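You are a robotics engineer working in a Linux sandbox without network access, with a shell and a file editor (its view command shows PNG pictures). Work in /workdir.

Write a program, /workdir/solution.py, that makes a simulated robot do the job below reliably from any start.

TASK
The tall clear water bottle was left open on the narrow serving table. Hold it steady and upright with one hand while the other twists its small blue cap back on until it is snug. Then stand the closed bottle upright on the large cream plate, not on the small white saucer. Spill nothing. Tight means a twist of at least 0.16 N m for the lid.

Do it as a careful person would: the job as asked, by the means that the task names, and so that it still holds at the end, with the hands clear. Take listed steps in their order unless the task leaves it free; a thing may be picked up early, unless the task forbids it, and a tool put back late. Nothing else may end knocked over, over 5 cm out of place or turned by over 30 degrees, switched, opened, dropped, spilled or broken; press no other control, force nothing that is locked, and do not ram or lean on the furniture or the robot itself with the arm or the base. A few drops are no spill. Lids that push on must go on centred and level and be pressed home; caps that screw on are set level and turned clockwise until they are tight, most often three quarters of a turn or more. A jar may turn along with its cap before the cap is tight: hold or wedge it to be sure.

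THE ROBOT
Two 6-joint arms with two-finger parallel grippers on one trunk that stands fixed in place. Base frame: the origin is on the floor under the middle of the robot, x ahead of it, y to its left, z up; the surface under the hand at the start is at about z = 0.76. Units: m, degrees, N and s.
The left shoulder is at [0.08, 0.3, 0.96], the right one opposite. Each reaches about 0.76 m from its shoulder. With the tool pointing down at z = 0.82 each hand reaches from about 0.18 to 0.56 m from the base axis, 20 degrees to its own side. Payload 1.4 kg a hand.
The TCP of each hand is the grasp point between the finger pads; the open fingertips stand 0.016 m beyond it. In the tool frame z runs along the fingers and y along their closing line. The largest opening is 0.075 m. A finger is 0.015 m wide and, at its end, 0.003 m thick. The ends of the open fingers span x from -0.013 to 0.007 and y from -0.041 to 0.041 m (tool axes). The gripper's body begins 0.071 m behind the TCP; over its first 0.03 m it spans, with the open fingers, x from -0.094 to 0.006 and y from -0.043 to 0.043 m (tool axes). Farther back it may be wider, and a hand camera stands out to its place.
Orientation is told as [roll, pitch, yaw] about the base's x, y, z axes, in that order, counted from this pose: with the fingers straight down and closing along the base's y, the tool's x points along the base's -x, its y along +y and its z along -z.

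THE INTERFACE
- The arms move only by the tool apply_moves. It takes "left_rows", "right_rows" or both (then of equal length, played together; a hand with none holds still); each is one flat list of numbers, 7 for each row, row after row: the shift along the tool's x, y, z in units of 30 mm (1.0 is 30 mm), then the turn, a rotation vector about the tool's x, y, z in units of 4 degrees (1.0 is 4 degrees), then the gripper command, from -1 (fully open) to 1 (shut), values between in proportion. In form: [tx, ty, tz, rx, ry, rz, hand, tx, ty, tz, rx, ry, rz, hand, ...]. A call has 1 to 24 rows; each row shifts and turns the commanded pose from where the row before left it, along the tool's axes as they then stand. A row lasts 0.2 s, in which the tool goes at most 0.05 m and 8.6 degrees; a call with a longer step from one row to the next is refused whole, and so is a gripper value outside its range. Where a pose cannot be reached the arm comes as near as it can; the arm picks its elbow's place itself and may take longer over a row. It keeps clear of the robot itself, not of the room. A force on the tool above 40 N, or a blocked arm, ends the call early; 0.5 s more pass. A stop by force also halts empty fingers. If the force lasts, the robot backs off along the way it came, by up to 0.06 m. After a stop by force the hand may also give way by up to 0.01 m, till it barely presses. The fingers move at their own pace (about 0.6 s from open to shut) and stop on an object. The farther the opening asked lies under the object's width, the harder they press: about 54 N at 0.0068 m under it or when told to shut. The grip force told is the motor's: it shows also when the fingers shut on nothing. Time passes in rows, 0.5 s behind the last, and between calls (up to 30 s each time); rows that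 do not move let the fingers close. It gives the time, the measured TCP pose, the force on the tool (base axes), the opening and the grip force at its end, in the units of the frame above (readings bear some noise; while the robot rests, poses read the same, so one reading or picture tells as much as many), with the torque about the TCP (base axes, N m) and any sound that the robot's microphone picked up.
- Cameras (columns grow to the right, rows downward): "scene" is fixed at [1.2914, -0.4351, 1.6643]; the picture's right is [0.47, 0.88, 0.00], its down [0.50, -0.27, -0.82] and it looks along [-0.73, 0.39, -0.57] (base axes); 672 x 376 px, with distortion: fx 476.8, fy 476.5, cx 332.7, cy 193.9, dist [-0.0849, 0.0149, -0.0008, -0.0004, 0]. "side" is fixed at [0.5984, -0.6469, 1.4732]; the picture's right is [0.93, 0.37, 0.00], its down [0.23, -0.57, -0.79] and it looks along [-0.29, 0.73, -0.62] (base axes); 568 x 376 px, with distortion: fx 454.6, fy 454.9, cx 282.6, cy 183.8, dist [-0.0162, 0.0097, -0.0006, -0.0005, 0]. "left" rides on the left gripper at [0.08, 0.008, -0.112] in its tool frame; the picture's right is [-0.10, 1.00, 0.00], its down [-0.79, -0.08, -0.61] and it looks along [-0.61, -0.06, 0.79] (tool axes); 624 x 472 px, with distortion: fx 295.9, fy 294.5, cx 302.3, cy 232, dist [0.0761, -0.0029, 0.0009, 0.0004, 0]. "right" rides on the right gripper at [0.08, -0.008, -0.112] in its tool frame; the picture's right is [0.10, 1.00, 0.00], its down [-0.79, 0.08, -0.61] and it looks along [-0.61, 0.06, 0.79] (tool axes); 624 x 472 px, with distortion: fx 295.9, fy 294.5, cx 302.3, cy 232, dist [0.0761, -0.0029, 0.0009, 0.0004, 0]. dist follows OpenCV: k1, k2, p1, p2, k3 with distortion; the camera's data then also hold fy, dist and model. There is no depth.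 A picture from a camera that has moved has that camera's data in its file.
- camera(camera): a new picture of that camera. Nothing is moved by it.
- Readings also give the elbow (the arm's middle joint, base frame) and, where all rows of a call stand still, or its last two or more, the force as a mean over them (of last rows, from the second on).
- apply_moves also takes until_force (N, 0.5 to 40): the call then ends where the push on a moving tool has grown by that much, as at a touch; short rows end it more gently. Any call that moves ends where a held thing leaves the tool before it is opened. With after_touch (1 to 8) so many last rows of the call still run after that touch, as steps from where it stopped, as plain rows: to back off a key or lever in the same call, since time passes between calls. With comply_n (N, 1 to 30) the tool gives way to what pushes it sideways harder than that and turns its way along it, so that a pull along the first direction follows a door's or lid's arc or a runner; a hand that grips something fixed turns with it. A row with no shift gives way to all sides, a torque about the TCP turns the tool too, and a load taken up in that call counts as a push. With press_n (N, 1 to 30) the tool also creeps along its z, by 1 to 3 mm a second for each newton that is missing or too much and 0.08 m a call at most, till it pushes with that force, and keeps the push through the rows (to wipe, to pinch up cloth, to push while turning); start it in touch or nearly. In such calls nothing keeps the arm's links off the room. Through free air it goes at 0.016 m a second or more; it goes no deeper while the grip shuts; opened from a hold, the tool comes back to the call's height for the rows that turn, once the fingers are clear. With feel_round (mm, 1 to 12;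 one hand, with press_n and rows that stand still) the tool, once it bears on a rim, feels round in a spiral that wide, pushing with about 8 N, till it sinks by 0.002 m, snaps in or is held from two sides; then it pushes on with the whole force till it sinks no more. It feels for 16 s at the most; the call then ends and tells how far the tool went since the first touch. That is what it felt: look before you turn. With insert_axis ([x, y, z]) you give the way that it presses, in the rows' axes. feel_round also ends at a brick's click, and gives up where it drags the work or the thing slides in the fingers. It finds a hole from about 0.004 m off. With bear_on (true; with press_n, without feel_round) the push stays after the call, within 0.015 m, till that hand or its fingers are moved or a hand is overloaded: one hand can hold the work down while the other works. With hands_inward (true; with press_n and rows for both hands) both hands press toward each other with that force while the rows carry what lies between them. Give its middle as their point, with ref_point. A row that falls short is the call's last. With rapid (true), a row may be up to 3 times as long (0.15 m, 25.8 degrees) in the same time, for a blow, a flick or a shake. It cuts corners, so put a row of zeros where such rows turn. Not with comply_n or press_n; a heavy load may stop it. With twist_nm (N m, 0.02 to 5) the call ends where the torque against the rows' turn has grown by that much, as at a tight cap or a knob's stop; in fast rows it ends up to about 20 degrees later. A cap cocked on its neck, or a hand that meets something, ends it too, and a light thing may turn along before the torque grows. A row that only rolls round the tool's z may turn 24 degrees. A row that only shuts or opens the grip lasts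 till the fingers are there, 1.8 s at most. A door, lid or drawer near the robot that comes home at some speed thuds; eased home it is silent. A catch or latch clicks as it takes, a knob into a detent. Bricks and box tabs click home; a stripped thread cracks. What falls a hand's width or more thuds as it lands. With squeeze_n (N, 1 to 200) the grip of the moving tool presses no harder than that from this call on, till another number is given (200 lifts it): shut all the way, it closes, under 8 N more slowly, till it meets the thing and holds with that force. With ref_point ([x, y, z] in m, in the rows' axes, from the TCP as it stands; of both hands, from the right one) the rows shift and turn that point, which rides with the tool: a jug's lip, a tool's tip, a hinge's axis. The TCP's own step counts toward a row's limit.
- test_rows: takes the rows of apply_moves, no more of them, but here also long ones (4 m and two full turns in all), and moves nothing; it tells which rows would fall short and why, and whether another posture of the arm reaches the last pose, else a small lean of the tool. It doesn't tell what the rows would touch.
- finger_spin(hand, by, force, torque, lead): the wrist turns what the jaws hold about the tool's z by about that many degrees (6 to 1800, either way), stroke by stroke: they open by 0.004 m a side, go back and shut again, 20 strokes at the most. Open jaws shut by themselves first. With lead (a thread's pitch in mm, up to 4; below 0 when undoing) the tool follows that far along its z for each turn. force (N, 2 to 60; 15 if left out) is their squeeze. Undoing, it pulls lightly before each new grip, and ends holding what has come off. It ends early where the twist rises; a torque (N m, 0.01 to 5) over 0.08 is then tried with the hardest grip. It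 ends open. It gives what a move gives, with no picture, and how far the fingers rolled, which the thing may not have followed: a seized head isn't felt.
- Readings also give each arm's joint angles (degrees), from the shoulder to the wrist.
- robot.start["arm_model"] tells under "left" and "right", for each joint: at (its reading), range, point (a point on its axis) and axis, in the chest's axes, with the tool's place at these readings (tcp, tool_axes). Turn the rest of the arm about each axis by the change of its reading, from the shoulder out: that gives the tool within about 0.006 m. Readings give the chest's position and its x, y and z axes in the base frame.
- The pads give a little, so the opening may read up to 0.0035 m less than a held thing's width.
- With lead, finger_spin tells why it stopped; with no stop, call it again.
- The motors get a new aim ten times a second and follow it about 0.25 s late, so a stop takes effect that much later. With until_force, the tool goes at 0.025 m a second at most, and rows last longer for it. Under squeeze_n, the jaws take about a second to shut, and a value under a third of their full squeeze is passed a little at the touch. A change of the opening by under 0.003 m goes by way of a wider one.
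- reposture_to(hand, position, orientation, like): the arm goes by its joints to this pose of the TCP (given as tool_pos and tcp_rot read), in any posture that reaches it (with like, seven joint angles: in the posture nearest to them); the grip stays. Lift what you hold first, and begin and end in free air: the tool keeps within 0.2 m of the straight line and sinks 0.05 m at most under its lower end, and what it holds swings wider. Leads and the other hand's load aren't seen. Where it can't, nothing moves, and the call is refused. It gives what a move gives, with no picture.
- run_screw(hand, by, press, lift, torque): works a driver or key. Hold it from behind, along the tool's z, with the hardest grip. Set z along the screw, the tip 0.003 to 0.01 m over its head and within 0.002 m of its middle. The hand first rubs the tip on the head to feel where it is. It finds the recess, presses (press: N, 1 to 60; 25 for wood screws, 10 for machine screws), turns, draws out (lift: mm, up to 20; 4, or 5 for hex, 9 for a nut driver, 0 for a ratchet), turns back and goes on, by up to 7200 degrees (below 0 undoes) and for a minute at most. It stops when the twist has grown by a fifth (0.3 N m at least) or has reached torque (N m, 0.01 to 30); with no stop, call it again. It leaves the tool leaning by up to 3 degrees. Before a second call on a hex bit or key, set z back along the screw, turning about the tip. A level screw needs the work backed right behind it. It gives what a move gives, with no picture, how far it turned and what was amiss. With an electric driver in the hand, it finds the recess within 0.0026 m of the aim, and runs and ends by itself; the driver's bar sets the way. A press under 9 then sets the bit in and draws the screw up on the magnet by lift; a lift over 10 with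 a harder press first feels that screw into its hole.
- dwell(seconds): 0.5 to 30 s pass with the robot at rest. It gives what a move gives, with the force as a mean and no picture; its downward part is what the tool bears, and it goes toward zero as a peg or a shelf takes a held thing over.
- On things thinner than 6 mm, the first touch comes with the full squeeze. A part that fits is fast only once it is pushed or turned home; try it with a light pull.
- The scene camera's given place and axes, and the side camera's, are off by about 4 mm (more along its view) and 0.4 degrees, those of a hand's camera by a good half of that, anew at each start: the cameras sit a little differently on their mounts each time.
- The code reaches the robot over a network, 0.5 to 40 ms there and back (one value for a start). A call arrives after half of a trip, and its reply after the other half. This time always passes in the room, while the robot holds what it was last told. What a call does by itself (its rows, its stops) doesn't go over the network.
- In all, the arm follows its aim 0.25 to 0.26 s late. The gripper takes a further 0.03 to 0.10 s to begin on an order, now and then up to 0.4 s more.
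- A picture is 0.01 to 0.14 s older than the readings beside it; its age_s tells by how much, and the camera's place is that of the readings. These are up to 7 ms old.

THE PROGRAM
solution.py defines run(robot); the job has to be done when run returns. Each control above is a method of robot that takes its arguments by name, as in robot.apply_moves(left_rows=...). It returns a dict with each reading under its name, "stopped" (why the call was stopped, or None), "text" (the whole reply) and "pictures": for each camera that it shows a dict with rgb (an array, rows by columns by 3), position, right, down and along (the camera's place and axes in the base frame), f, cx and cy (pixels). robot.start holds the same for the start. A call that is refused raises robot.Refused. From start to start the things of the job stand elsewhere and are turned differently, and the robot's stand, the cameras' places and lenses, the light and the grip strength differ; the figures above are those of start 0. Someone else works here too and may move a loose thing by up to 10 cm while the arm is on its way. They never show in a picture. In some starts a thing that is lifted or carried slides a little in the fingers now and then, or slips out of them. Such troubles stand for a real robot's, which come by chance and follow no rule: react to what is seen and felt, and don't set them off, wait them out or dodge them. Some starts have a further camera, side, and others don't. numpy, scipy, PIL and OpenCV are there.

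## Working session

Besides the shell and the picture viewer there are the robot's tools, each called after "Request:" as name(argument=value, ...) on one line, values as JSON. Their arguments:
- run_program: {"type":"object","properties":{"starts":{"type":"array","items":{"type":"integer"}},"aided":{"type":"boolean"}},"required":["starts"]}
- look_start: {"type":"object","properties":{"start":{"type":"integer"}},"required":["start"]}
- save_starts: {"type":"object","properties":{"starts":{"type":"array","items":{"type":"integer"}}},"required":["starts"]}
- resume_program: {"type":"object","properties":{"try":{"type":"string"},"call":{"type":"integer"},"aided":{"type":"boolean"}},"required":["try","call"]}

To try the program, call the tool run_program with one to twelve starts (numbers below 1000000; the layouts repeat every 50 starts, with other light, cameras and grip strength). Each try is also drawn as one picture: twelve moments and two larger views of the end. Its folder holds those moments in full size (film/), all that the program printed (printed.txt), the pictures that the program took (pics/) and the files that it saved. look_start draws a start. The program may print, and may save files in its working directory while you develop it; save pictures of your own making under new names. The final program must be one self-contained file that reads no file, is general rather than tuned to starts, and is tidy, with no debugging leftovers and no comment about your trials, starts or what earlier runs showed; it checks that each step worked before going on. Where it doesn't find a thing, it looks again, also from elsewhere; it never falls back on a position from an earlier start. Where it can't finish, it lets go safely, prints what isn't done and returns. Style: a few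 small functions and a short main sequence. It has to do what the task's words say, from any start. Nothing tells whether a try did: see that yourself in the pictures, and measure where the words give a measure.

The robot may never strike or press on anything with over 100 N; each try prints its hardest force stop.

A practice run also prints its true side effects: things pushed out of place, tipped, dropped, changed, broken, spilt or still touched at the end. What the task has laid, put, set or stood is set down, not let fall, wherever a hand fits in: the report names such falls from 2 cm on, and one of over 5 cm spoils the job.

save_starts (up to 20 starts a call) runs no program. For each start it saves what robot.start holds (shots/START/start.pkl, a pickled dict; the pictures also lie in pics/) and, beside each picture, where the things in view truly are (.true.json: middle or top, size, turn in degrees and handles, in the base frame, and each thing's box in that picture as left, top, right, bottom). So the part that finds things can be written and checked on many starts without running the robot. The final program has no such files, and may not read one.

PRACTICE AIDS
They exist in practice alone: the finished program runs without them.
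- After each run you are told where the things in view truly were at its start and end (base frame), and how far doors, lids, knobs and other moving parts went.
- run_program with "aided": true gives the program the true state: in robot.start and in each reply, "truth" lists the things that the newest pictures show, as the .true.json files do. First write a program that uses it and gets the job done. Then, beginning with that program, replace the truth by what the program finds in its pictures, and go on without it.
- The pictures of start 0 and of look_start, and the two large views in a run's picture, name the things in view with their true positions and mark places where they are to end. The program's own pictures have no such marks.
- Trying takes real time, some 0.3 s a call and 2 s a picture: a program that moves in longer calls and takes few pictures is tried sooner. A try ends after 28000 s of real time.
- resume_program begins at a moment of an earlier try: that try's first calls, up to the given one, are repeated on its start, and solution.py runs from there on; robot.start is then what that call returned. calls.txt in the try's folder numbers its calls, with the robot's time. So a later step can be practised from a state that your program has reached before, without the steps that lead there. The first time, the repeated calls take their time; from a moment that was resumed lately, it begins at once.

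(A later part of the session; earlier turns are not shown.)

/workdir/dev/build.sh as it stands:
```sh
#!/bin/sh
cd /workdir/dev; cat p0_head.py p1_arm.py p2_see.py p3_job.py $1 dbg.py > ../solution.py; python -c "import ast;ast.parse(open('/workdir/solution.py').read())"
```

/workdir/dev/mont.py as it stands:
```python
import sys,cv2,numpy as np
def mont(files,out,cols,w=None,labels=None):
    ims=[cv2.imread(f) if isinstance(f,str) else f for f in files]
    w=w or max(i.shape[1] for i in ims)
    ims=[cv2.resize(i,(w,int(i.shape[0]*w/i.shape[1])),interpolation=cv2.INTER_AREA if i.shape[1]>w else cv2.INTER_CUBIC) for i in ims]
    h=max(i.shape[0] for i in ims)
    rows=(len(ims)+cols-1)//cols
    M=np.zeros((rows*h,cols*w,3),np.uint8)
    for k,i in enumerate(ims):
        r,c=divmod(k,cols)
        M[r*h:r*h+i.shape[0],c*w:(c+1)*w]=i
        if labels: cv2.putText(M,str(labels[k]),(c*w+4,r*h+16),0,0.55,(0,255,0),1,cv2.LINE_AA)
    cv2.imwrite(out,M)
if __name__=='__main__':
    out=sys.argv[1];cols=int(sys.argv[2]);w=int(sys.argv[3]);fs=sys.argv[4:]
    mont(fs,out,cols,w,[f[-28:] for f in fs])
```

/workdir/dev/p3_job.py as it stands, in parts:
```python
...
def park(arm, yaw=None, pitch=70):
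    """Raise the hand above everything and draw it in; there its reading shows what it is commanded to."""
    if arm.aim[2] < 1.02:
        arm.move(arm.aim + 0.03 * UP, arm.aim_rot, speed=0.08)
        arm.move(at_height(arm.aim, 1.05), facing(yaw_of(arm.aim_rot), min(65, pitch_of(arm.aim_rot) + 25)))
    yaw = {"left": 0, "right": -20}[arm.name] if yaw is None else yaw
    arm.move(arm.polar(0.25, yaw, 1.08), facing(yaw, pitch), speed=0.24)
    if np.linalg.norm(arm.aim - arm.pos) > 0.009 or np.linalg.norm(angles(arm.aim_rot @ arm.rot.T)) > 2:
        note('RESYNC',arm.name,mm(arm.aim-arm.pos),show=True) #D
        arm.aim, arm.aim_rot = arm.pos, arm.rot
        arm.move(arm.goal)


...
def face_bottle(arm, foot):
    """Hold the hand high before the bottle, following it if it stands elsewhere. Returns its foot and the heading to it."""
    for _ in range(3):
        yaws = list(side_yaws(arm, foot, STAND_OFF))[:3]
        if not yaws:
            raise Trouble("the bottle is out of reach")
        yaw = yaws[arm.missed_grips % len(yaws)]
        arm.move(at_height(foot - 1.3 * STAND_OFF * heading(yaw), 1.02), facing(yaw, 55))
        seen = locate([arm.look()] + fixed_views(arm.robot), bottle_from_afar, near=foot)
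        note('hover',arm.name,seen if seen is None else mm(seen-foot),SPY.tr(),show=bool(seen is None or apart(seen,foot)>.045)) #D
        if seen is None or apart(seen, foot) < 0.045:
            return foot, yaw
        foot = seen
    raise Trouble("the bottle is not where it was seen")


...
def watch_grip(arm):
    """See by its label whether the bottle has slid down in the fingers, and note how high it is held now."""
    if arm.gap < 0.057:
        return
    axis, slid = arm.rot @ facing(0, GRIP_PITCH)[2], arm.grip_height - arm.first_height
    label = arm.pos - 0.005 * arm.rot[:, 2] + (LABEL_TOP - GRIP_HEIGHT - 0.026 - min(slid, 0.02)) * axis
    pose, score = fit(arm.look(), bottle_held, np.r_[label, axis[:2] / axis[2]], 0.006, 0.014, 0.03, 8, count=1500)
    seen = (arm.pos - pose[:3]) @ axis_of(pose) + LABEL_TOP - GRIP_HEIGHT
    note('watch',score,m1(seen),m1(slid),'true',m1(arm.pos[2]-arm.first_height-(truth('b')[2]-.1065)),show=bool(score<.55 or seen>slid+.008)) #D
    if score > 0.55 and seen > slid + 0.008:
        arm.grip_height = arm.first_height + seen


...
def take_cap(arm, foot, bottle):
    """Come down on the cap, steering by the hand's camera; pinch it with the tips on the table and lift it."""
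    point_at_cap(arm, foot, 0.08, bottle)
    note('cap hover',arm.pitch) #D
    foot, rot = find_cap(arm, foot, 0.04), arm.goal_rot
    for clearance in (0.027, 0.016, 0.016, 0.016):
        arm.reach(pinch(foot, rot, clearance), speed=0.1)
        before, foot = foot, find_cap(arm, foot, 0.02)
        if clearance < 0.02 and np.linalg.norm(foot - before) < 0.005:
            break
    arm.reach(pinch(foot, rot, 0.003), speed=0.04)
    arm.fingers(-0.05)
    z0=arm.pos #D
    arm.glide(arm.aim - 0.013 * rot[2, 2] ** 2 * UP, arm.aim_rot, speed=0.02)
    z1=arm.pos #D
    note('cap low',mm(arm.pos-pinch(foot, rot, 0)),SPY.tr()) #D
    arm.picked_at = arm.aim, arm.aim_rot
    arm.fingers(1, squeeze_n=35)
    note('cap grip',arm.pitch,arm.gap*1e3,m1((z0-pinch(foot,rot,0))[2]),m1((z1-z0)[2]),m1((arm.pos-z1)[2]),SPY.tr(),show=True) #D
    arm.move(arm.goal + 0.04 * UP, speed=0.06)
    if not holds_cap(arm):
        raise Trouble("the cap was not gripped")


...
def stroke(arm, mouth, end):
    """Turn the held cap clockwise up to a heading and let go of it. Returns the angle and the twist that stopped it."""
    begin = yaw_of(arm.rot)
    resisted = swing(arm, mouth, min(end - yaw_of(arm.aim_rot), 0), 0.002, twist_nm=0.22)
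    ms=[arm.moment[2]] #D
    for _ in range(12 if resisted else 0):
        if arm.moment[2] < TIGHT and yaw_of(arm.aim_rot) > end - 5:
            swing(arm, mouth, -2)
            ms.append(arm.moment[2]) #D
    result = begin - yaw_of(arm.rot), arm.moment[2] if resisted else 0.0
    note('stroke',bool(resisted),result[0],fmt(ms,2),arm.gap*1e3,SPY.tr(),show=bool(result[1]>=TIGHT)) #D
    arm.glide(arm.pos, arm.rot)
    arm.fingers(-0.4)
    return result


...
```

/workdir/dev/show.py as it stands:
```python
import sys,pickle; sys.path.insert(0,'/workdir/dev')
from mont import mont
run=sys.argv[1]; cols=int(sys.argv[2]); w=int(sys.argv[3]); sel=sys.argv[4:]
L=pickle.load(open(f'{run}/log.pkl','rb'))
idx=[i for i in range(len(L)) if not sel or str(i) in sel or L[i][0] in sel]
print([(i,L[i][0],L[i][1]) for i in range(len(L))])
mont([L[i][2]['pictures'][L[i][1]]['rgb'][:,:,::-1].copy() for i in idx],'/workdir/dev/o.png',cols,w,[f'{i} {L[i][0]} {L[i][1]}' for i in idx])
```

View /workdir/dev/o.png

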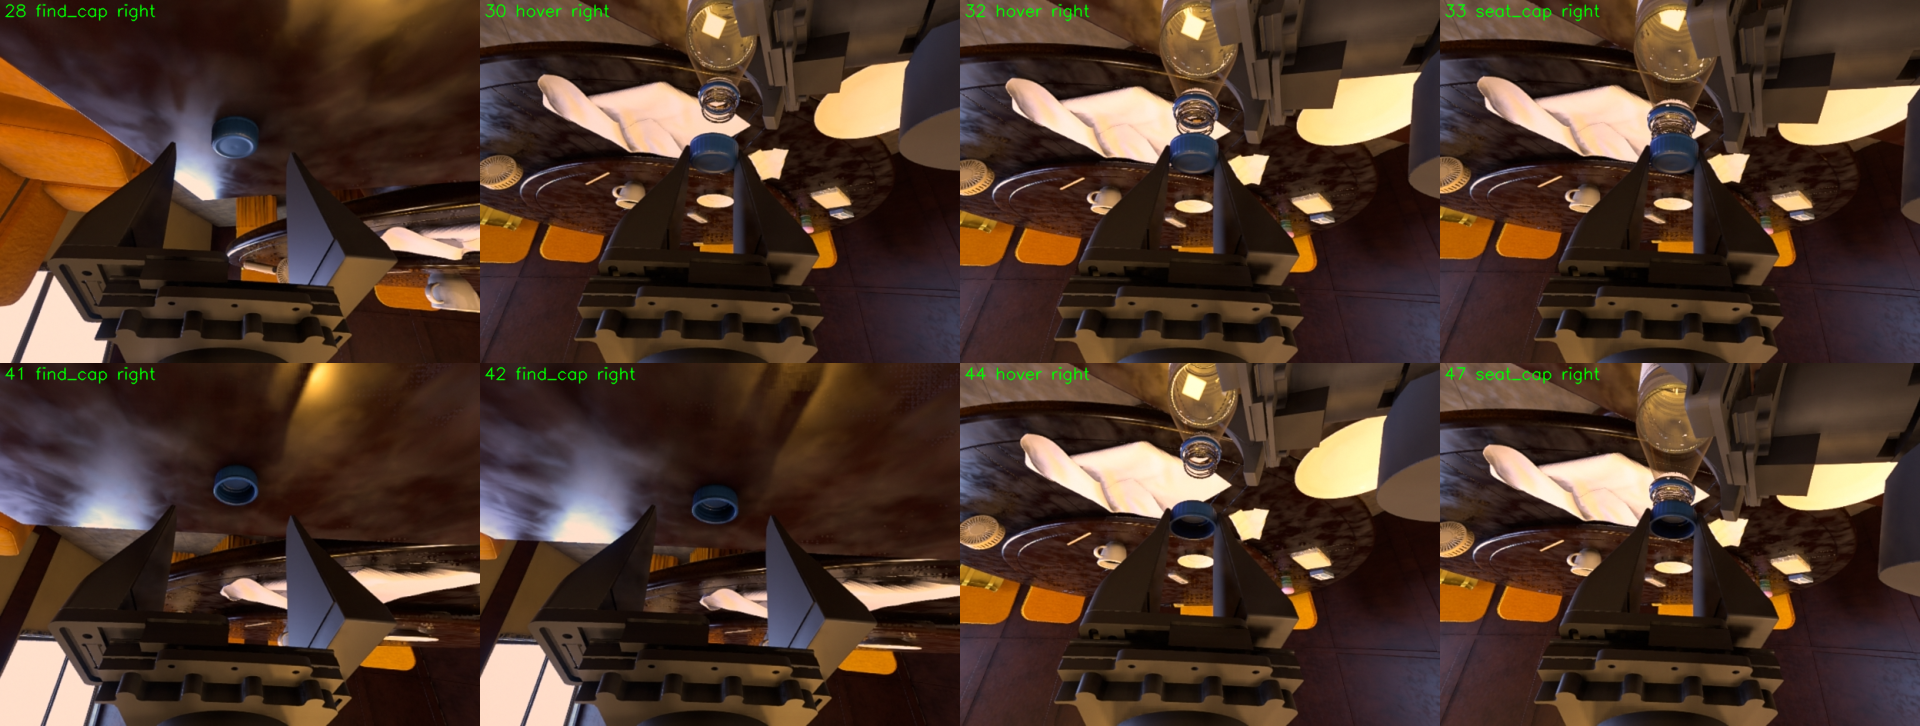

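```bash
cd /workdir/dev; sed -i "s/,show=bool(score<.55 or seen>slid+.008)) #D/,show=bool(score>.55 and seen>slid+.008)) #D/; s/m1((arm.pos-z1)\[2\]),SPY.tr(),show=True) #D/m1((arm.pos-z1)[2]),SPY.tr()) #D/; s/,show=bool(result\[1\]>=TIGHT)) #D/) #D/" p3_job.py; sed -i "/note('check'/s/,show=True//; /note('end'/s/,show=True//; /note('time'/s/,show=True//; /note('hover'/s/seen is None or apart/seen is not None and apart/" p3_job.py; ./build.sh
```

```text
(no output)
```

Request:
run_program(starts=[6000,6001,6002,6003,6004,6005,6006,6007,6008,6009,6010,6011], aided=true)

```text
start 6000: the program ran to its end; ended at 227 s after 193 calls; force stops 0; side effects: none; picture: runs/070_start6000/film.png
truly, at the start (base frame, m): water bottle middle [0.449, -0.039, 0.866], turned -11.0 degrees; side plate middle [0.448, 0.275, 0.77], turned -150.0 degrees; lid middle [0.48, -0.221, 0.766], turned -90.0 degrees; cloth napkin middle [0.823, -0.251, 0.768]
truly, at the end (base frame, m): water bottle middle [0.45, 0.276, 0.873], turned 59.0 degrees; side plate middle [0.448, 0.275, 0.77], turned -150.0 degrees; lid middle [0.45, 0.276, 0.976], turned 95.0 degrees
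[97 p24] SEATED after 3 want [-0.2,0.0] B[449,-40,867]t0 C[449,-40,973]t0y-65
The cap is tight after 273 degrees, with 0.57 N m at the wrist.
Done: the closed bottle stands on the plate.

start 6001: the program ran to its end; ended at 247 s after 199 calls; force stops 0; side effects: none; picture: runs/070_start6001/film.png
truly, at the start (base frame, m): water bottle middle [0.442, -0.275, 0.866], turned 6.0 degrees; side plate middle [0.414, 0.141, 0.77], turned 5.0 degrees; lid middle [0.438, -0.34, 0.766], turned -90.0 degrees
truly, at the end (base frame, m): water bottle middle [0.428, 0.134, 0.873], turned 65.0 degrees; side plate middle [0.414, 0.141, 0.77], turned 5.0 degrees; lid middle [0.428, 0.134, 0.976], turned 84.0 degrees
[109 p30] SEATED after 6 want [-0.5,-0.8] B[423,-171,867]t0 C[423,-170,973]t1y-63
The cap is tight after 275 degrees, with 0.58 N m at the wrist.
Done: the closed bottle stands on the plate.

start 6002: the program ran to its end; ended at 312 s after 270 calls; force stops 0; side effects: none; picture: runs/070_start6002/film.png
truly, at the start (base frame, m): water bottle middle [0.504, -0.282, 0.866], turned 118.0 degrees; side plate middle [0.582, 0.335, 0.77], turned 47.0 degrees; lid middle [0.63, -0.293, 0.766], turned -90.0 degrees
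truly, at the end (base frame, m): water bottle middle [0.585, 0.327, 0.873], turned 164.0 degrees; side plate middle [0.582, 0.335, 0.77], turned 47.0 degrees; lid middle [0.585, 0.327, 0.976], turned 57.0 degrees
[123 p32] SEATED after 1 want [0.8,0.0] B[514,-133,867]t0 C[514,-133,974]t5y-78
The cap is tight after 281 degrees, with 0.49 N m at the wrist.
Done: the closed bottle stands on the plate.

start 6003: the program ran to its end; ended at 745 s after 599 calls; force stops 0; side effects: none; picture: runs/070_start6003/film.png
truly, at the start (base frame, m): water bottle middle [0.526, -0.334, 0.866], turned -32.0 degrees; side plate middle [0.442, 0.163, 0.77], turned 81.0 degrees; lid middle [0.48, -0.46, 0.766], turned -90.0 degrees
truly, at the end (base frame, m): water bottle middle [0.426, -0.118, 0.866], turned 8.0 degrees; side plate middle [0.442, 0.163, 0.77], turned 81.0 degrees; lid middle [0.426, -0.118, 0.97], turned 48.0 degrees
[158 p43] SEATED after 9 want [-0.2,-1.0] B[445,-139,867]t1 C[444,-138,973]t1y-48
Trouble: the cap was not gripped again
Trouble: the cap was not gripped again
Trouble: the cap was not gripped again
Trouble: the cap was not gripped again
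Trouble: the cap was not gripped again
Trouble: the cap was not gripped again
Trouble: the cap was not gripped again
Trouble: the cap was not gripped again
Trouble: the cap was not gripped again
Trouble: the cap was not gripped again
Trouble: the cap was not gripped again
Trouble: the cap was not gripped again
Trouble: the cap was not gripped again
Trouble: the cap was not gripped again
Trouble: the cap was not gripped again
Trouble: the cap was not gripped again
Not done: standing the bottle on the plate, and tightening its cap.

start 6004: the program ran to its end; ended at 341 s after 280 calls; force stops 0; side effects: none; picture: runs/070_start6004/film.png
truly, at the start (base frame, m): water bottle middle [0.545, -0.158, 0.866], turned -19.0 degrees; side plate middle [0.447, 0.268, 0.77], turned -80.0 degrees; lid middle [0.53, -0.246, 0.766], turned -90.0 degrees
truly, at the end (base frame, m): water bottle middle [0.447, 0.266, 0.873], turned 38.0 degrees; side plate middle [0.447, 0.268, 0.77], turned -80.0 degrees; lid middle [0.447, 0.266, 0.976], turned 83.0 degrees
[41 p13] watch 0.86 44.5 0.0 true 46.0
[128 p34] SEATED after 4 want [-0.5,0.2] B[474,-83,867]t0 C[474,-83,973]t1y-69
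The cap is tight after 271 degrees, with 0.49 N m at the wrist.
[184 p45] SLID 79 41.5 B[470,-80,868]t5 C[462,-74,971]t5y15
Trouble: the bottle slipped in the hand
[215 p54] TEXT bear ['stopped in row 8 (left hand): the held thing left the tool; ']
[216 p54] SLID 85 33.8 B[466,-74,868]t5 C[460,-69,971]t5y15
Trouble: the bottle slipped in the hand
Done: the closed bottle stands on the plate.

start 6005: the program ran to its end; ended at 223 s after 185 calls; force stops 0; side effects: none; picture: runs/070_start6005/film.png
truly, at the start (base frame, m): water bottle middle [0.349, -0.174, 0.866], turned -25.0 degrees; side plate middle [0.471, 0.247, 0.77], turned -7.0 degrees; lid middle [0.409, -0.29, 0.766], turned -90.0 degrees
truly, at the end (base frame, m): water bottle middle [0.476, 0.247, 0.873], turned 41.0 degrees; side plate middle [0.471, 0.247, 0.77], turned -7.0 degrees; lid middle [0.476, 0.247, 0.976], turned 94.0 degrees
[94 p24] SEATED after 1 want [0.8,0.0] B[363,-98,867]t0 C[364,-98,973]t0y-57
The cap is tight after 272 degrees, with 0.48 N m at the wrist.
[144 p34] RESYNC right [-9,2,0]
Done: the closed bottle stands on the plate.

start 6006: the program ran to its end; ended at 258 s after 225 calls; force stops 0; side effects: none; picture: runs/070_start6006/film.png
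truly, at the start (base frame, m): water bottle middle [0.504, -0.232, 0.866], turned -104.0 degrees; side plate middle [0.603, 0.249, 0.77], turned 142.0 degrees; lid middle [0.63, -0.267, 0.766], turned -90.0 degrees
truly, at the end (base frame, m): water bottle middle [0.613, 0.244, 0.873], turned -58.0 degrees; side plate middle [0.603, 0.249, 0.77], turned 142.0 degrees; lid middle [0.613, 0.244, 0.976], turned 52.0 degrees
[101 p26] SEATED after 1 want [0.8,0.0] B[508,-132,867]t0 C[509,-131,973]t0y-76
The cap is tight after 277 degrees, with 0.45 N m at the wrist.
Done: the closed bottle stands on the plate.

start 6007: the program ran to its end; ended at 259 s after 205 calls; force stops 0; side effects: none; picture: runs/070_start6007/film.png
truly, at the start (base frame, m): water bottle middle [0.351, -0.138, 0.866], turned -115.0 degrees; side plate middle [0.511, 0.396, 0.77], turned 1.0 degrees; lid middle [0.48, -0.284, 0.766], turned -90.0 degrees; cloth napkin middle [0.823, -0.251, 0.768]
truly, at the end (base frame, m): water bottle middle [0.52, 0.386, 0.873], turned -44.0 degrees; side plate middle [0.511, 0.396, 0.77], turned 1.0 degrees; lid middle [0.52, 0.386, 0.976], turned 97.0 degrees
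[106 p26] SEATED after 6 want [-1.0,-0.2] B[354,-138,867]t0 C[354,-139,973]t0y-63
The cap is tight after 282 degrees, with 0.49 N m at the wrist.
[198 p54] RESYNC left [-7,4,1]
Done: the closed bottle stands on the plate.

start 6008: the program ran to its end; ended at 263 s after 225 calls; force stops 0; side effects: none; picture: runs/070_start6008/film.png
truly, at the start (base frame, m): water bottle middle [0.487, -0.011, 0.866], turned 119.0 degrees; side plate middle [0.412, 0.409, 0.77], turned -75.0 degrees; lid middle [0.48, -0.195, 0.766], turned -90.0 degrees; cloth napkin middle [0.823, -0.251, 0.768]
truly, at the end (base frame, m): water bottle middle [0.399, 0.404, 0.873], turned -148.0 degrees; side plate middle [0.412, 0.409, 0.77], turned -75.0 degrees; lid middle [0.399, 0.404, 0.976], turned 114.0 degrees
[102 p24] SEATED after 3 want [0.2,0.0] B[487,-12,867]t1 C[486,-11,973]t1y-68
The cap is tight after 270 degrees, with 0.48 N m at the wrist.
[188 p43] watch 0.59 8.1 0.0 true 1.0
Done: the closed bottle stands on the plate.

start 6009: the program ran to its end; ended at 249 s after 208 calls; force stops 0; side effects: none; picture: runs/070_start6009/film.png
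truly, at the start (base frame, m): water bottle middle [0.435, -0.035, 0.866], turned -164.0 degrees; side plate middle [0.533, 0.281, 0.77], turned 113.0 degrees; lid middle [0.53, -0.243, 0.766], turned -90.0 degrees
truly, at the end (base frame, m): water bottle middle [0.542, 0.284, 0.873], turned -127.0 degrees; side plate middle [0.533, 0.281, 0.77], turned 113.0 degrees; lid middle [0.542, 0.284, 0.976], turned 64.0 degrees
[108 p26] SEATED after 6 want [-1.0,0.0] B[436,-36,867]t0 C[436,-36,973]t0y-63
The cap is tight after 272 degrees, with 0.43 N m at the wrist.
[177 p42] watch 0.7 9.7 0.0 true 6.4
[183 p45] watch 0.73 18.6 9.7 true 12.4
Done: the closed bottle stands on the plate.

start 6010: the program ran to its end; ended at 226 s after 180 calls; force stops 0; side effects: none; picture: runs/070_start6010/film.png
truly, at the start (base frame, m): water bottle middle [0.425, -0.112, 0.866], turned 140.0 degrees; side plate middle [0.531, 0.149, 0.77], turned -124.0 degrees; lid middle [0.52, -0.34, 0.766], turned -90.0 degrees; cloth napkin middle [0.823, -0.251, 0.768]
truly, at the end (base frame, m): water bottle middle [0.522, 0.148, 0.873], turned 172.0 degrees; side plate middle [0.531, 0.149, 0.77], turned -124.0 degrees; lid middle [0.522, 0.148, 0.976], turned 65.0 degrees
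[96 p25] SEATED after 5 want [-1.2,0.0] B[425,-113,867]t0 C[425,-113,973]t0y-57
The cap is tight after 267 degrees, with 0.55 N m at the wrist.
Done: the closed bottle stands on the plate.

start 6011: the program ran to its end; ended at 288 s after 233 calls; force stops 0; side effects: none; picture: runs/070_start6011/film.png
truly, at the start (base frame, m): water bottle middle [0.51, -0.323, 0.866], turned -159.0 degrees; side plate middle [0.524, 0.272, 0.77], turned 148.0 degrees; lid middle [0.601, -0.39, 0.766], turned -90.0 degrees
truly, at the end (base frame, m): water bottle middle [0.528, 0.271, 0.873], turned -110.0 degrees; side plate middle [0.524, 0.272, 0.77], turned 148.0 degrees; lid middle [0.528, 0.271, 0.976], turned 79.0 degrees
[142 p35] SEATED after 4 want [-0.5,0.0] B[493,-165,867]t0 C[493,-165,973]t0y-59
The cap is tight after 268 degrees, with 0.42 N m at the wrist.
Done: the closed bottle stands on the plate.
```

Request:
run_program(starts=[6012,6013,6014,6015,6016,6017,6018,6019,6020,6021,6022,6023], aided=true)

```text
start 6012: the program ran to its end; ended at 296 s after 254 calls; force stops 0; side effects: none; picture: runs/071_start6012/film.png
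truly, at the start (base frame, m): water bottle middle [0.46, -0.382, 0.866], turned 78.0 degrees; side plate middle [0.538, 0.247, 0.77], turned 93.0 degrees; lid middle [0.48, -0.466, 0.766], turned -90.0 degrees
truly, at the end (base frame, m): water bottle middle [0.534, 0.251, 0.873], turned 130.0 degrees; side plate middle [0.538, 0.247, 0.77], turned 93.0 degrees; lid middle [0.534, 0.251, 0.976], turned 74.0 degrees
[141 p36] SEATED after 4 want [-0.5,0.0] B[466,-190,867]t0 C[466,-190,973]t0y-56
The cap is tight after 274 degrees, with 0.45 N m at the wrist.
[215 p52] watch 0.69 8.9 0.0 true 1.8
Done: the closed bottle stands on the plate.

start 6013: the program ran to its end; ended at 402 s after 329 calls; force stops 0; side effects: none; picture: runs/071_start6013/film.png
truly, at the start (base frame, m): water bottle middle [0.29, 0.161, 0.866], turned 62.0 degrees; side plate middle [0.041, 0.595, 0.77], turned -178.0 degrees; lid middle [0.52, 0.088, 0.766], turned -45.0 degrees; cloth napkin middle [0.724, 0.369, 0.768]; paper tissue middle [0.498, 0.655, 0.763]
truly, at the end (base frame, m): water bottle middle [0.066, 0.56, 0.874], turned -138.0 degrees; side plate middle [0.044, 0.596, 0.77], turned 179.0 degrees; lid middle [0.06, 0.569, 0.977], turned -113.0 degrees
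[43 p12] SLID 51 59.9 B[288,149,867]t3 C[520,88,766]t0y-45
Trouble: the bottle slipped in the hand
[172 p45] SEATED after 1 want [0.8,0.0] B[412,154,867]t0 C[412,154,973]t0y-30
The cap is tight after 274 degrees, with 0.48 N m at the wrist.
[273 p64] watch 0.79 37.2 0.0 true 36.8
[308 p81] TEXT bear ['stopped in row 6 (left hand): the held thing left the tool; ']
[309 p81] SLID 91 25.9 B[82,574,874]t1 C[82,576,978]t1y-113
Done: the closed bottle stands on the plate.

start 6014: the program ran to its end; ended at 228 s after 193 calls; force stops 0; side effects: none; picture: runs/071_start6014/film.png
truly, at the start (base frame, m): water bottle middle [0.401, -0.205, 0.866], turned -147.0 degrees; side plate middle [0.495, 0.259, 0.77], turned 47.0 degrees; lid middle [0.48, -0.345, 0.766], turned -90.0 degrees
truly, at the end (base frame, m): water bottle middle [0.496, 0.263, 0.873], turned -89.0 degrees; side plate middle [0.495, 0.259, 0.77], turned 47.0 degrees; lid middle [0.496, 0.263, 0.976], turned 80.0 degrees
[94 p24] SEATED after 3 want [0.5,0.2] B[403,-205,867]t1 C[403,-205,973]t0y-67
The cap is tight after 277 degrees, with 0.57 N m at the wrist.
Done: the closed bottle stands on the plate.

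start 6015: the program ran to its end; ended at 268 s after 227 calls; force stops 0; side effects: none; picture: runs/071_start6015/film.png
truly, at the start (base frame, m): water bottle middle [0.502, -0.116, 0.866], turned -45.0 degrees; side plate middle [0.446, 0.283, 0.77], turned -88.0 degrees; lid middle [0.53, -0.349, 0.766], turned -90.0 degrees
truly, at the end (base frame, m): water bottle middle [0.45, 0.285, 0.873], turned 27.0 degrees; side plate middle [0.446, 0.283, 0.77], turned -88.0 degrees; lid middle [0.45, 0.285, 0.976], turned 101.0 degrees
[113 p28] SEATED after 8 want [-0.8,-0.8] B[503,-116,867]t0 C[503,-116,973]t0y-61
The cap is tight after 272 degrees, with 0.52 N m at the wrist.
Done: the closed bottle stands on the plate.

start 6016: the program ran to its end; ended at 281 s after 231 calls; force stops 0; side effects: none; picture: runs/071_start6016/film.png
truly, at the start (base frame, m): water bottle middle [0.409, -0.434, 0.866], turned -38.0 degrees; side plate middle [0.55, 0.225, 0.77], turned -83.0 degrees; lid middle [0.53, -0.494, 0.766], turned -90.0 degrees
truly, at the end (base frame, m): water bottle middle [0.56, 0.222, 0.873], turned 37.0 degrees; side plate middle [0.55, 0.225, 0.77], turned -83.0 degrees; lid middle [0.56, 0.222, 0.976], turned 77.0 degrees
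[129 p33] SEATED after 1 want [0.8,0.0] B[435,-216,867]t0 C[435,-216,973]t0y-55
The cap is tight after 277 degrees, with 0.48 N m at the wrist.
Done: the closed bottle stands on the plate.

start 6017: the program ran to its end; ended at 254 s after 234 calls; force stops 0; side effects: none; picture: runs/071_start6017/film.png
truly, at the start (base frame, m): water bottle middle [0.486, -0.031, 0.866], turned 135.0 degrees; side plate middle [0.571, 0.304, 0.77], turned -169.0 degrees; lid middle [0.58, -0.201, 0.766], turned -90.0 degrees
truly, at the end (base frame, m): water bottle middle [0.56, 0.3, 0.873], turned 169.0 degrees; side plate middle [0.571, 0.304, 0.77], turned -169.0 degrees; lid middle [0.56, 0.3, 0.976], turned 54.0 degrees
[90 p21] SEATED after 1 want [0.8,0.0] B[487,-31,867]t0 C[487,-31,973]t0y-70
The cap is tight after 274 degrees, with 0.59 N m at the wrist.
Done: the closed bottle stands on the plate.

start 6018: the program ran to its end; ended at 337 s after 290 calls; force stops 0; side effects: none; picture: runs/071_start6018/film.png
truly, at the start (base frame, m): water bottle middle [0.532, -0.336, 0.866], turned 174.0 degrees; side plate middle [0.576, 0.184, 0.77], turned 154.0 degrees; lid middle [0.48, -0.483, 0.766], turned -90.0 degrees
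truly, at the end (base frame, m): water bottle middle [0.586, 0.182, 0.873], turned -126.0 degrees; side plate middle [0.576, 0.184, 0.77], turned 154.0 degrees; lid middle [0.586, 0.182, 0.976], turned 87.0 degrees
[143 p39] SEATED after 7 want [-0.2,-0.8] B[510,-149,867]t0 C[510,-149,973]t0y-40
The cap is tight after 271 degrees, with 0.60 N m at the wrist.
[228 p54] TEXT bear ['stopped in row 8 (left hand): the held thing left the tool; ']
[229 p54] SLID 93 28.8 B[499,-139,867]t1 C[497,-137,970]t1y52
Trouble: the bottle slipped in the hand
Done: the closed bottle stands on the plate.

start 6019: the program ran to its end; ended at 217 s after 175 calls; force stops 0; side effects: none; picture: runs/071_start6019/film.png
truly, at the start (base frame, m): water bottle middle [0.377, -0.164, 0.866], turned -88.0 degrees; side plate middle [0.471, 0.284, 0.77], turned 33.0 degrees; lid middle [0.48, -0.3, 0.766], turned -90.0 degrees; cloth napkin middle [0.823, -0.301, 0.768]
truly, at the end (base frame, m): water bottle middle [0.463, 0.282, 0.873], turned -4.0 degrees; side plate middle [0.471, 0.284, 0.77], turned 33.0 degrees; lid middle [0.463, 0.282, 0.976], turned 108.0 degrees
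[98 p25] SEATED after 5 want [-0.2,-1.0] B[378,-165,867]t0 C[377,-164,973]t1y-69
The cap is tight after 268 degrees, with 0.43 N m at the wrist.
Done: the closed bottle stands on the plate.

start 6020: the program ran to its end; ended at 214 s after 180 calls; force stops 0; side effects: none; picture: runs/071_start6020/film.png
truly, at the start (base frame, m): water bottle middle [0.404, -0.115, 0.866], turned -135.0 degrees; side plate middle [0.526, 0.293, 0.77], turned -79.0 degrees; lid middle [0.48, -0.251, 0.766], turned -90.0 degrees; cloth napkin middle [0.823, -0.251, 0.768]
truly, at the end (base frame, m): water bottle middle [0.533, 0.289, 0.873], turned -84.0 degrees; side plate middle [0.526, 0.293, 0.77], turned -79.0 degrees; lid middle [0.533, 0.289, 0.976], turned 72.0 degrees
[87 p21] SEATED after 1 want [0.8,0.0] B[404,-116,867]t0 C[403,-116,973]t0y-69
The cap is tight after 282 degrees, with 0.49 N m at the wrist.
Done: the closed bottle stands on the plate.

start 6021: the program ran to its end; ended at 291 s after 257 calls; force stops 0; side effects: none; picture: runs/071_start6021/film.png
truly, at the start (base frame, m): water bottle middle [0.505, -0.244, 0.866], turned -79.0 degrees; side plate middle [0.669, 0.359, 0.77], turned 48.0 degrees; lid middle [0.63, -0.28, 0.766], turned -90.0 degrees
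truly, at the end (base frame, m): water bottle middle [0.677, 0.355, 0.873], turned -22.0 degrees; side plate middle [0.669, 0.359, 0.77], turned 48.0 degrees; lid middle [0.677, 0.355, 0.976], turned 64.0 degrees
[126 p32] SEATED after 8 want [0.0,-0.2] B[521,-134,867]t1 C[520,-133,973]t1y-75
The cap is tight after 268 degrees, with 0.61 N m at the wrist.
Done: the closed bottle stands on the plate.

start 6022: the program ran to its end; ended at 281 s after 269 calls; force stops 0; side effects: none; picture: runs/071_start6022/film.png
truly, at the start (base frame, m): water bottle middle [0.51, 0.033, 0.866], turned -123.0 degrees; side plate middle [0.495, 0.46, 0.77], turned -11.0 degrees; lid middle [0.48, -0.155, 0.766], turned -90.0 degrees
truly, at the end (base frame, m): water bottle middle [0.497, 0.463, 0.873], turned -82.0 degrees; side plate middle [0.495, 0.46, 0.77], turned -11.0 degrees; lid middle [0.497, 0.463, 0.976], turned 59.0 degrees
[85 p21] SEATED after 1 want [0.8,0.0] B[511,33,867]t0 C[510,33,973]t0y-73
The cap is tight after 275 degrees, with 0.42 N m at the wrist.
Done: the closed bottle stands on the plate.

start 6023: the program ran to its end; ended at 260 s after 227 calls; force stops 0; side effects: none; picture: runs/071_start6023/film.png
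truly, at the start (base frame, m): water bottle middle [0.449, -0.122, 0.866], turned 168.0 degrees; side plate middle [0.491, 0.292, 0.77], turned 6.0 degrees; lid middle [0.541, -0.34, 0.766], turned -90.0 degrees; cloth napkin middle [0.823, -0.251, 0.768]
truly, at the end (base frame, m): water bottle middle [0.482, 0.285, 0.873], turned -142.0 degrees; side plate middle [0.491, 0.292, 0.77], turned 6.0 degrees; lid middle [0.482, 0.285, 0.976], turned 78.0 degrees
[121 p29] SEATED after 8 want [-0.8,0.0] B[450,-123,867]t0 C[450,-123,973]t0y-61
The cap is tight after 272 degrees, with 0.44 N m at the wrist.
Done: the closed bottle stands on the plate.
```

```bash
cd /workdir/runs/070_start6003; sed -n '/SEATED/,$p' notes.txt | head -50; python - <<'P'
import pickle
C,S=pickle.load(open('calls.pkl','rb'))
print([(n,round(r['right_finger_gap']*1e3,1)) for n,who,name,k,r in C if who=='regrip' and 'squeeze_n' in k])
P
cd ../071_start6013; sed -n '/p62\]/,$p' notes.txt
```

```text
[158 p43] SEATED after 9 want [-0.2,-1.0] B[445,-139,867]t1 C[444,-138,973]t1y-48
[159 p44] neck_capped 0.75 [-4.5,-1.0,5.2]
[159 p44] ranges 78 [66.000,-29.000] -49.24
[160 p44] stroke False 39.52 [0.16] 29.0 B[444,-141,867]t2 C[443,-145,973]t2y-86
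[165 p45] neck_capped 0.89 [0.9,-6.2,0.4]
[169 p46] neck_capped 0.89 [1.9,-1.0,0.4]
[174 p47] neck_capped 0.9 [0.6,0.4,-0.3]
[176 p47] stroke False 92.76 [0.18] 30.3 B[442,-145,868]t6 C[442,-156,973]t6y-178
[181 p48] neck_capped 0.88 [-0.8,-6.1,0.9]
[186 p49] neck_capped 0.88 [3.0,-0.2,-0.0]
[187 p49] TROUBLE the cap was not gripped again B[445,-142,868]t6 C[451,-151,972]t6y147
[191 p49] ranges 78 [70.000,-30.000] -49.24
[195 p50] neck_capped 0.92 [-2.6,-2.9,4.0]
[198 p51] neck_capped 0.88 [6.8,-2.4,-4.6]
[203 p52] neck_capped 0.88 [3.0,-0.1,0.4]
[208 p53] neck_capped 0.87 [-0.7,-0.3,0.5]
[213 p54] neck_capped 0.88 [-0.2,0.2,-0.3]
[218 p54] TROUBLE the cap was not gripped again B[446,-142,868]t7 C[454,-151,972]t7y112
[222 p54] ranges 78 [70.000,-30.000] -49.24
[227 p55] neck_capped 0.92 [-1.0,-0.8,1.8]
[230 p56] neck_capped 0.88 [7.5,-4.5,-4.1]
[235 p57] neck_capped 0.88 [3.1,1.3,-0.8]
[240 p58] neck_capped 0.88 [-0.4,0.8,-1.0]
[245 p59] neck_capped 0.88 [-0.6,-0.0,0.4]
[250 p59] TROUBLE the cap was not gripped again B[446,-142,869]t7 C[454,-152,972]t7y79
[254 p59] ranges 78 [70.000,-25.000] -49.24
[258 p60] neck_capped 0.92 [1.8,-0.4,-2.3]
[261 p61] neck_capped 0.88 [7.1,-3.6,-2.4]
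[266 p62] neck_capped 0.88 [3.7,1.2,-2.0]
[271 p63] neck_capped 0.88 [-0.4,-0.3,0.2]
[276 p64] neck_capped 0.87 [-0.2,-1.5,1.9]
[277 p64] TROUBLE the cap was not gripped again B[446,-142,869]t8 C[456,-153,971]t8y59
[281 p64] ranges 78 [70.000,-25.000] -49.24
[285 p65] neck_capped 0.92 [2.4,-0.3,-0.5]
[288 p66] neck_capped 0.88 [6.6,-4.1,-1.2]
[292 p67] neck_capped 0.86 [2.9,0.3,-1.3]
[297 p68] neck_capped 0.87 [-0.1,-0.0,0.9]
[302 p69] neck_capped 0.87 [-0.3,0.9,-1.8]
[307 p69] TROUBLE the cap was not gripped again B[447,-142,869]t8 C[457,-153,971]t8y56
[311 p69] ranges 78 [69.000,-26.000] -49.24
[316 p70] neck_capped 0.92 [0.3,-0.5,0.3]
[319 p71] neck_capped 0.87 [6.2,-4.7,-0.8]
[324 p72] neck_capped 0.87 [2.8,1.0,-1.4]
[325 p72] TROUBLE the cap was not gripped again B[446,-142,869]t9 C[457,-154,971]t9y51
[329 p72] ranges 78 [69.000,-26.000] -49.24
[334 p73] neck_capped 0.91 [0.1,-1.3,2.6]
[337 p74] neck_capped 0.88 [6.3,-4.8,-2.2]
[342 p75] neck_capped 0.86 [3.7,1.9,-3.1]
[347 p76] neck_capped 0.85 [0.1,0.6,-0.1]
[361 p76] stroke True 34.49 [0.07,0.09,0.08,0.05,0.07,0.09,0.05,0.06,0.07,0.07,0.08,0.08,-0.01] 0.2 B[447,-142,869]t10 C[459,-154,971]t10y49
[(175, 30.2), (187, 0.2), (218, 0.0), (250, 0.0), (277, 0.0), (307, 0.2), (325, 0.0), (348, 29.8), (376, 0.2), (399, 0.0), (424, 0.1), (445, 0.0), (465, 0.2), (486, 0.2), (508, 0.0), (534, 0.0), (564, 0.0), (587, 0.0)]
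```

```bash
cd /workdir/dev; python show.py ../runs/070_start6003 4 480 43 44 45 46 47 48 49 50 51 52 53 54 >/dev/null
```

```text
(no output)
```

View /workdir/dev/o.png

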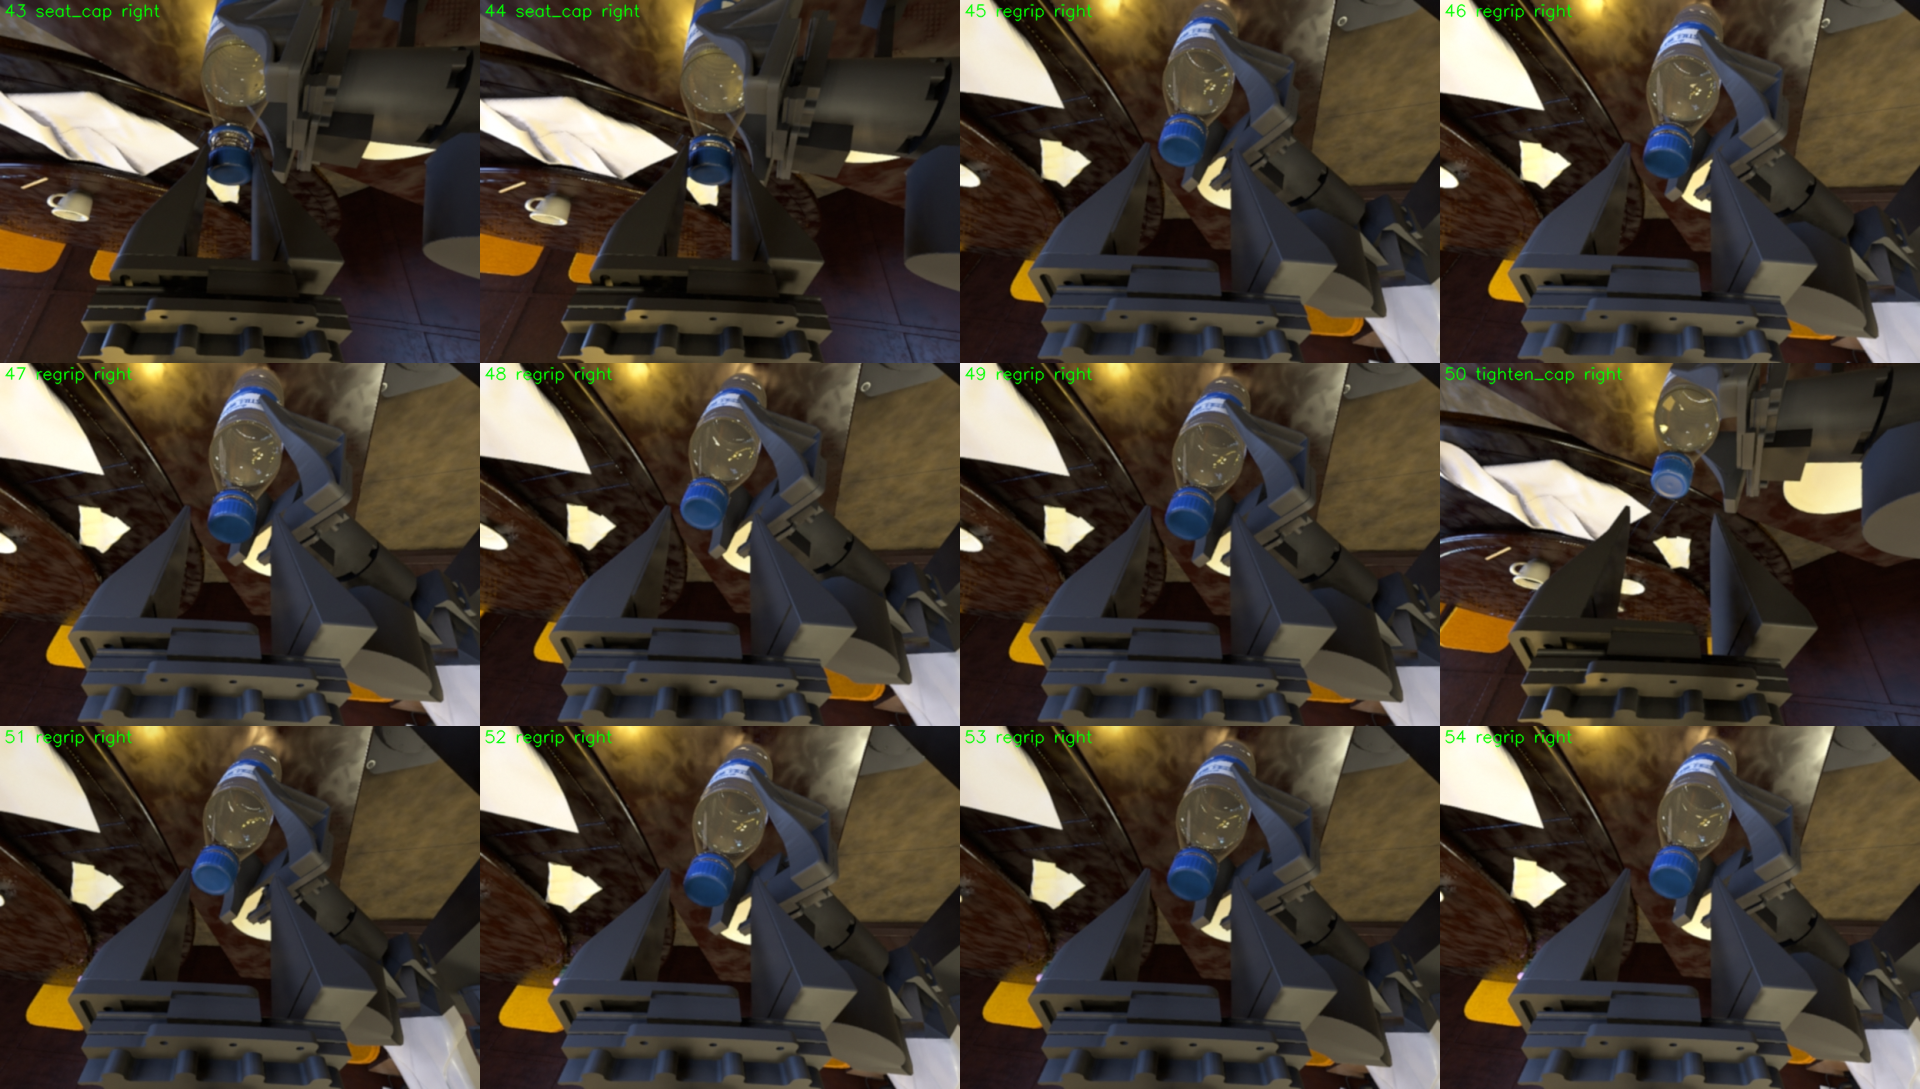

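```bash
cd /workdir/runs; for r in 069* 070* 071* 065* 064*; do echo $r $(grep -A1 SEATED $r/notes.txt | grep neck_capped | tail -1 | cut -d' ' -f4-) $(grep "cap grip" $r/notes.txt | tail -1| cut -d' ' -f5) gaps $(grep " stroke " $r/notes.txt | cut -d' ' -f7 | head -7); done; cd ../071_start6013 2>/dev/null; sed -n '/p62\]/,$p' /workdir/runs/071_start6013/notes.txt
```

```text
069_start1101 0.86 [0.5,0.5,-0.1] 78 gaps 30.4 30.5 30.3 30.7
069_start268 0.88 [1.1,-0.1,0.0] 62 gaps 30.5 30.5 30.6 31.1 30.7
069_start272 0.84 [-1.9,-1.5,1.3] 42 gaps 31.0 30.7 30.8 30.7 30.5 30.5
069_start3213 0.84 [0.1,0.4,1.0] 42 gaps 30.2 30.7 30.7 30.3 30.9 30.4 30.6
069_start3603 0.8 [-1.9,-0.9,1.7] 74 gaps 30.5 30.5 30.8 31.1
069_start403 0.78 [-4.2,0.1,3.6] 74 gaps 30.3 31.0 30.7 30.8
069_start424 0.82 [0.0,0.3,0.7] 42 gaps 29.2 30.4 30.3 30.7 30.9 30.4 30.2
069_start440 0.87 [-0.2,-0.6,0.5] 82 gaps 30.7 30.7 30.8 30.8
069_start449 0.87 [-0.5,-0.4,1.8] 50 gaps 30.5 30.1 31.0 30.4 30.2 30.7
069_start463 0.73 [-1.2,-2.2,1.0] 42 gaps 30.3 30.5 30.6 30.4 30.5 30.0 30.4
069_start478 0.85 [-1.4,-0.7,1.5] 74 gaps 30.4 31.0 30.7 30.9
069_start96 0.52 [-2.0,-2.7,2.4] 42 gaps 30.6 31.0 30.9 31.0 30.4 31.0
070_start6000 0.89 [-0.1,-0.5,1.4] 62 gaps 30.4 30.4 30.3 30.7 30.4
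070_start6001 0.82 [-0.7,-0.0,1.9] 74 gaps 30.6 30.6 31.0 30.4
070_start6002 0.86 [-1.1,-0.1,1.4] 62 gaps 30.2 30.4 30.8 30.5 30.5 30.3
070_start6003 0.75 [-4.5,-1.0,5.2] 74 gaps 29.0 30.3 0.2
070_start6004 0.85 [-1.2,-1.3,1.2] 66 gaps 30.5 30.5 30.4 30.6 30.6
070_start6005 0.82 [-0.4,-0.6,1.9] 78 gaps 31.2 30.3 30.4 30.3
070_start6006 0.77 [-3.7,-0.2,2.4] 58 gaps 30.7 30.4 30.4 30.3 30.6 30.2
070_start6007 0.87 [0.2,-0.0,-0.5] 82 gaps 31.1 31.0 30.6 30.5
070_start6008 0.88 [-1.8,-1.0,1.8] 54 gaps 30.5 30.5 31.0 30.2 30.9 30.8
070_start6009 0.86 [-0.7,-0.3,1.2] 66 gaps 30.6 30.8 30.6 30.6
070_start6010 0.9 [1.3,0.4,-0.0] 70 gaps 30.6 30.7 30.5 30.4
070_start6011 0.88 [0.1,-0.0,0.2] 66 gaps 30.3 30.9 30.4 30.4
071_start6012 0.88 [-0.3,-0.7,1.7] 74 gaps 30.7 30.1 30.4 30.4
071_start6013 0.79 [0.6,0.5,0.6] 46 gaps 30.5 30.5 30.1 30.6 30.5 30.5
071_start6014 0.83 [0.1,-0.3,0.3] 74 gaps 30.6 30.7 30.5 30.7
071_start6015 0.81 [-0.3,-0.0,1.8] 62 gaps 30.4 30.2 30.4 30.9 30.4
071_start6016 0.86 [-1.6,-0.9,2.3] 74 gaps 30.7 30.5 30.8 30.4
071_start6017 0.85 [0.5,0.7,0.1] 54 gaps 30.7 30.3 30.6 30.5 30.7 30.7
071_start6018 0.88 [-0.1,-0.2,0.9] 62 gaps 30.6 30.7 30.5 30.7 30.6
071_start6019 0.8 [-0.1,0.7,-0.1] 78 gaps 31.0 30.9 30.4
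071_start6020 0.84 [-0.5,-0.7,0.8] 74 gaps 30.7 30.5 30.8 30.5
071_start6021 0.89 [-0.1,0.2,1.0] 58 gaps 30.6 30.2 30.7 30.4 30.9 30.7
071_start6022 0.84 [-1.5,-0.3,1.2] 42 gaps 30.3 30.6 30.4 30.5 30.7 30.4 30.6
071_start6023 0.82 [-2.5,-0.9,3.3] 66 gaps 29.7 30.8 30.1 30.1
065_start1101 0.87 [-0.2,-0.2,1.1] 31.0 gaps 30.9 30.7 30.4 30.1
065_start199 0.88 [0.7,0.4,0.8] 30.7 gaps 30.7 30.4 30.5 30.3 30.4 30.8
065_start259 0.89 [0.3,0.5,0.3] 30.6 gaps 30.6 30.6 30.7 30.8 30.6
065_start268 0.9 [-1.3,-0.5,1.9] 30.8 gaps 29.6 30.6 30.7 30.8 30.7
065_start272 0.84 [-1.9,-0.6,1.2] 31.0 gaps 31.0 30.7 30.7 30.6 30.1 30.6 30.5
065_start403 0.83 [-5.1,-0.7,5.1] 30.9 gaps 30.3 30.8 30.8 31.8
065_start424 0.73 [0.1,0.1,0.5] 30.9 gaps 30.9 30.6 30.5 30.8 30.7 30.5 30.1
065_start437 0.87 [1.1,-0.2,1.1] 30.8 gaps 30.8 30.6 30.6 30.7
065_start441 0.86 [-0.6,-0.1,1.9] 31.0 gaps 31.0 30.7 30.4 30.5
065_start463 0.82 [0.4,0.7,0.5] 30.8 gaps 30.8 30.6 30.5 30.3 29.8 30.2 30.3
065_start478 0.91 [-0.5,0.1,-0.1] 30.8 gaps 30.7 30.5 30.6 31.0
065_start96 0.86 [-0.7,-0.8,1.5] 30.4 gaps 30.5 30.0 30.2 30.3 30.4 30.1
064_start1101 0.88 [-0.5,0.1,0.5] 30.8 gaps 30.7 30.4 30.2 30.6
064_start149 0.91 [0.0,-0.2,1.4] 30.7 gaps 30.7 30.5 30.6 31.0 31.0 31.1
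064_start199 0.89 [0.4,-0.3,1.6] 30.6 gaps 30.6 30.6 30.8 30.0 30.5 30.9
064_start206 0.81 [-1.9,-0.2,2.6] 30.8 gaps 30.8 30.4 30.3 30.7 30.4
064_start403 0.83 [-3.9,0.2,3.3] 31.1 gaps 30.5 30.9 30.7 30.8
064_start424 0.79 [-0.5,-0.8,0.5] 30.8 gaps 30.7 30.5 30.3 30.5 29.9 29.5 30.3
064_start435 0.83 [-1.6,-0.7,2.1] 31.2 gaps 31.2 30.7 30.7 30.7
064_start440 0.9 [0.3,-0.3,0.4] 30.7 gaps 30.7 31.0 30.9
064_start463 0.74 [-0.9,-1.9,1.3] 30.8 gaps 30.9 30.5 30.2 30.5 30.2 30.1
064_start478 0.9 [-1.2,-0.7,1.1] 30.5 gaps 30.5 30.9 30.8 30.6
064_start96 0.8 [-0.6,-1.6,2.2] 30.5 gaps 30.3 30.8 30.8 30.5 30.7 30.3 30.8
064_start99 0.91 [-0.3,-0.2,1.6] 30.6 gaps 30.4 29.5 30.2 29.4 29.9 30.6
```

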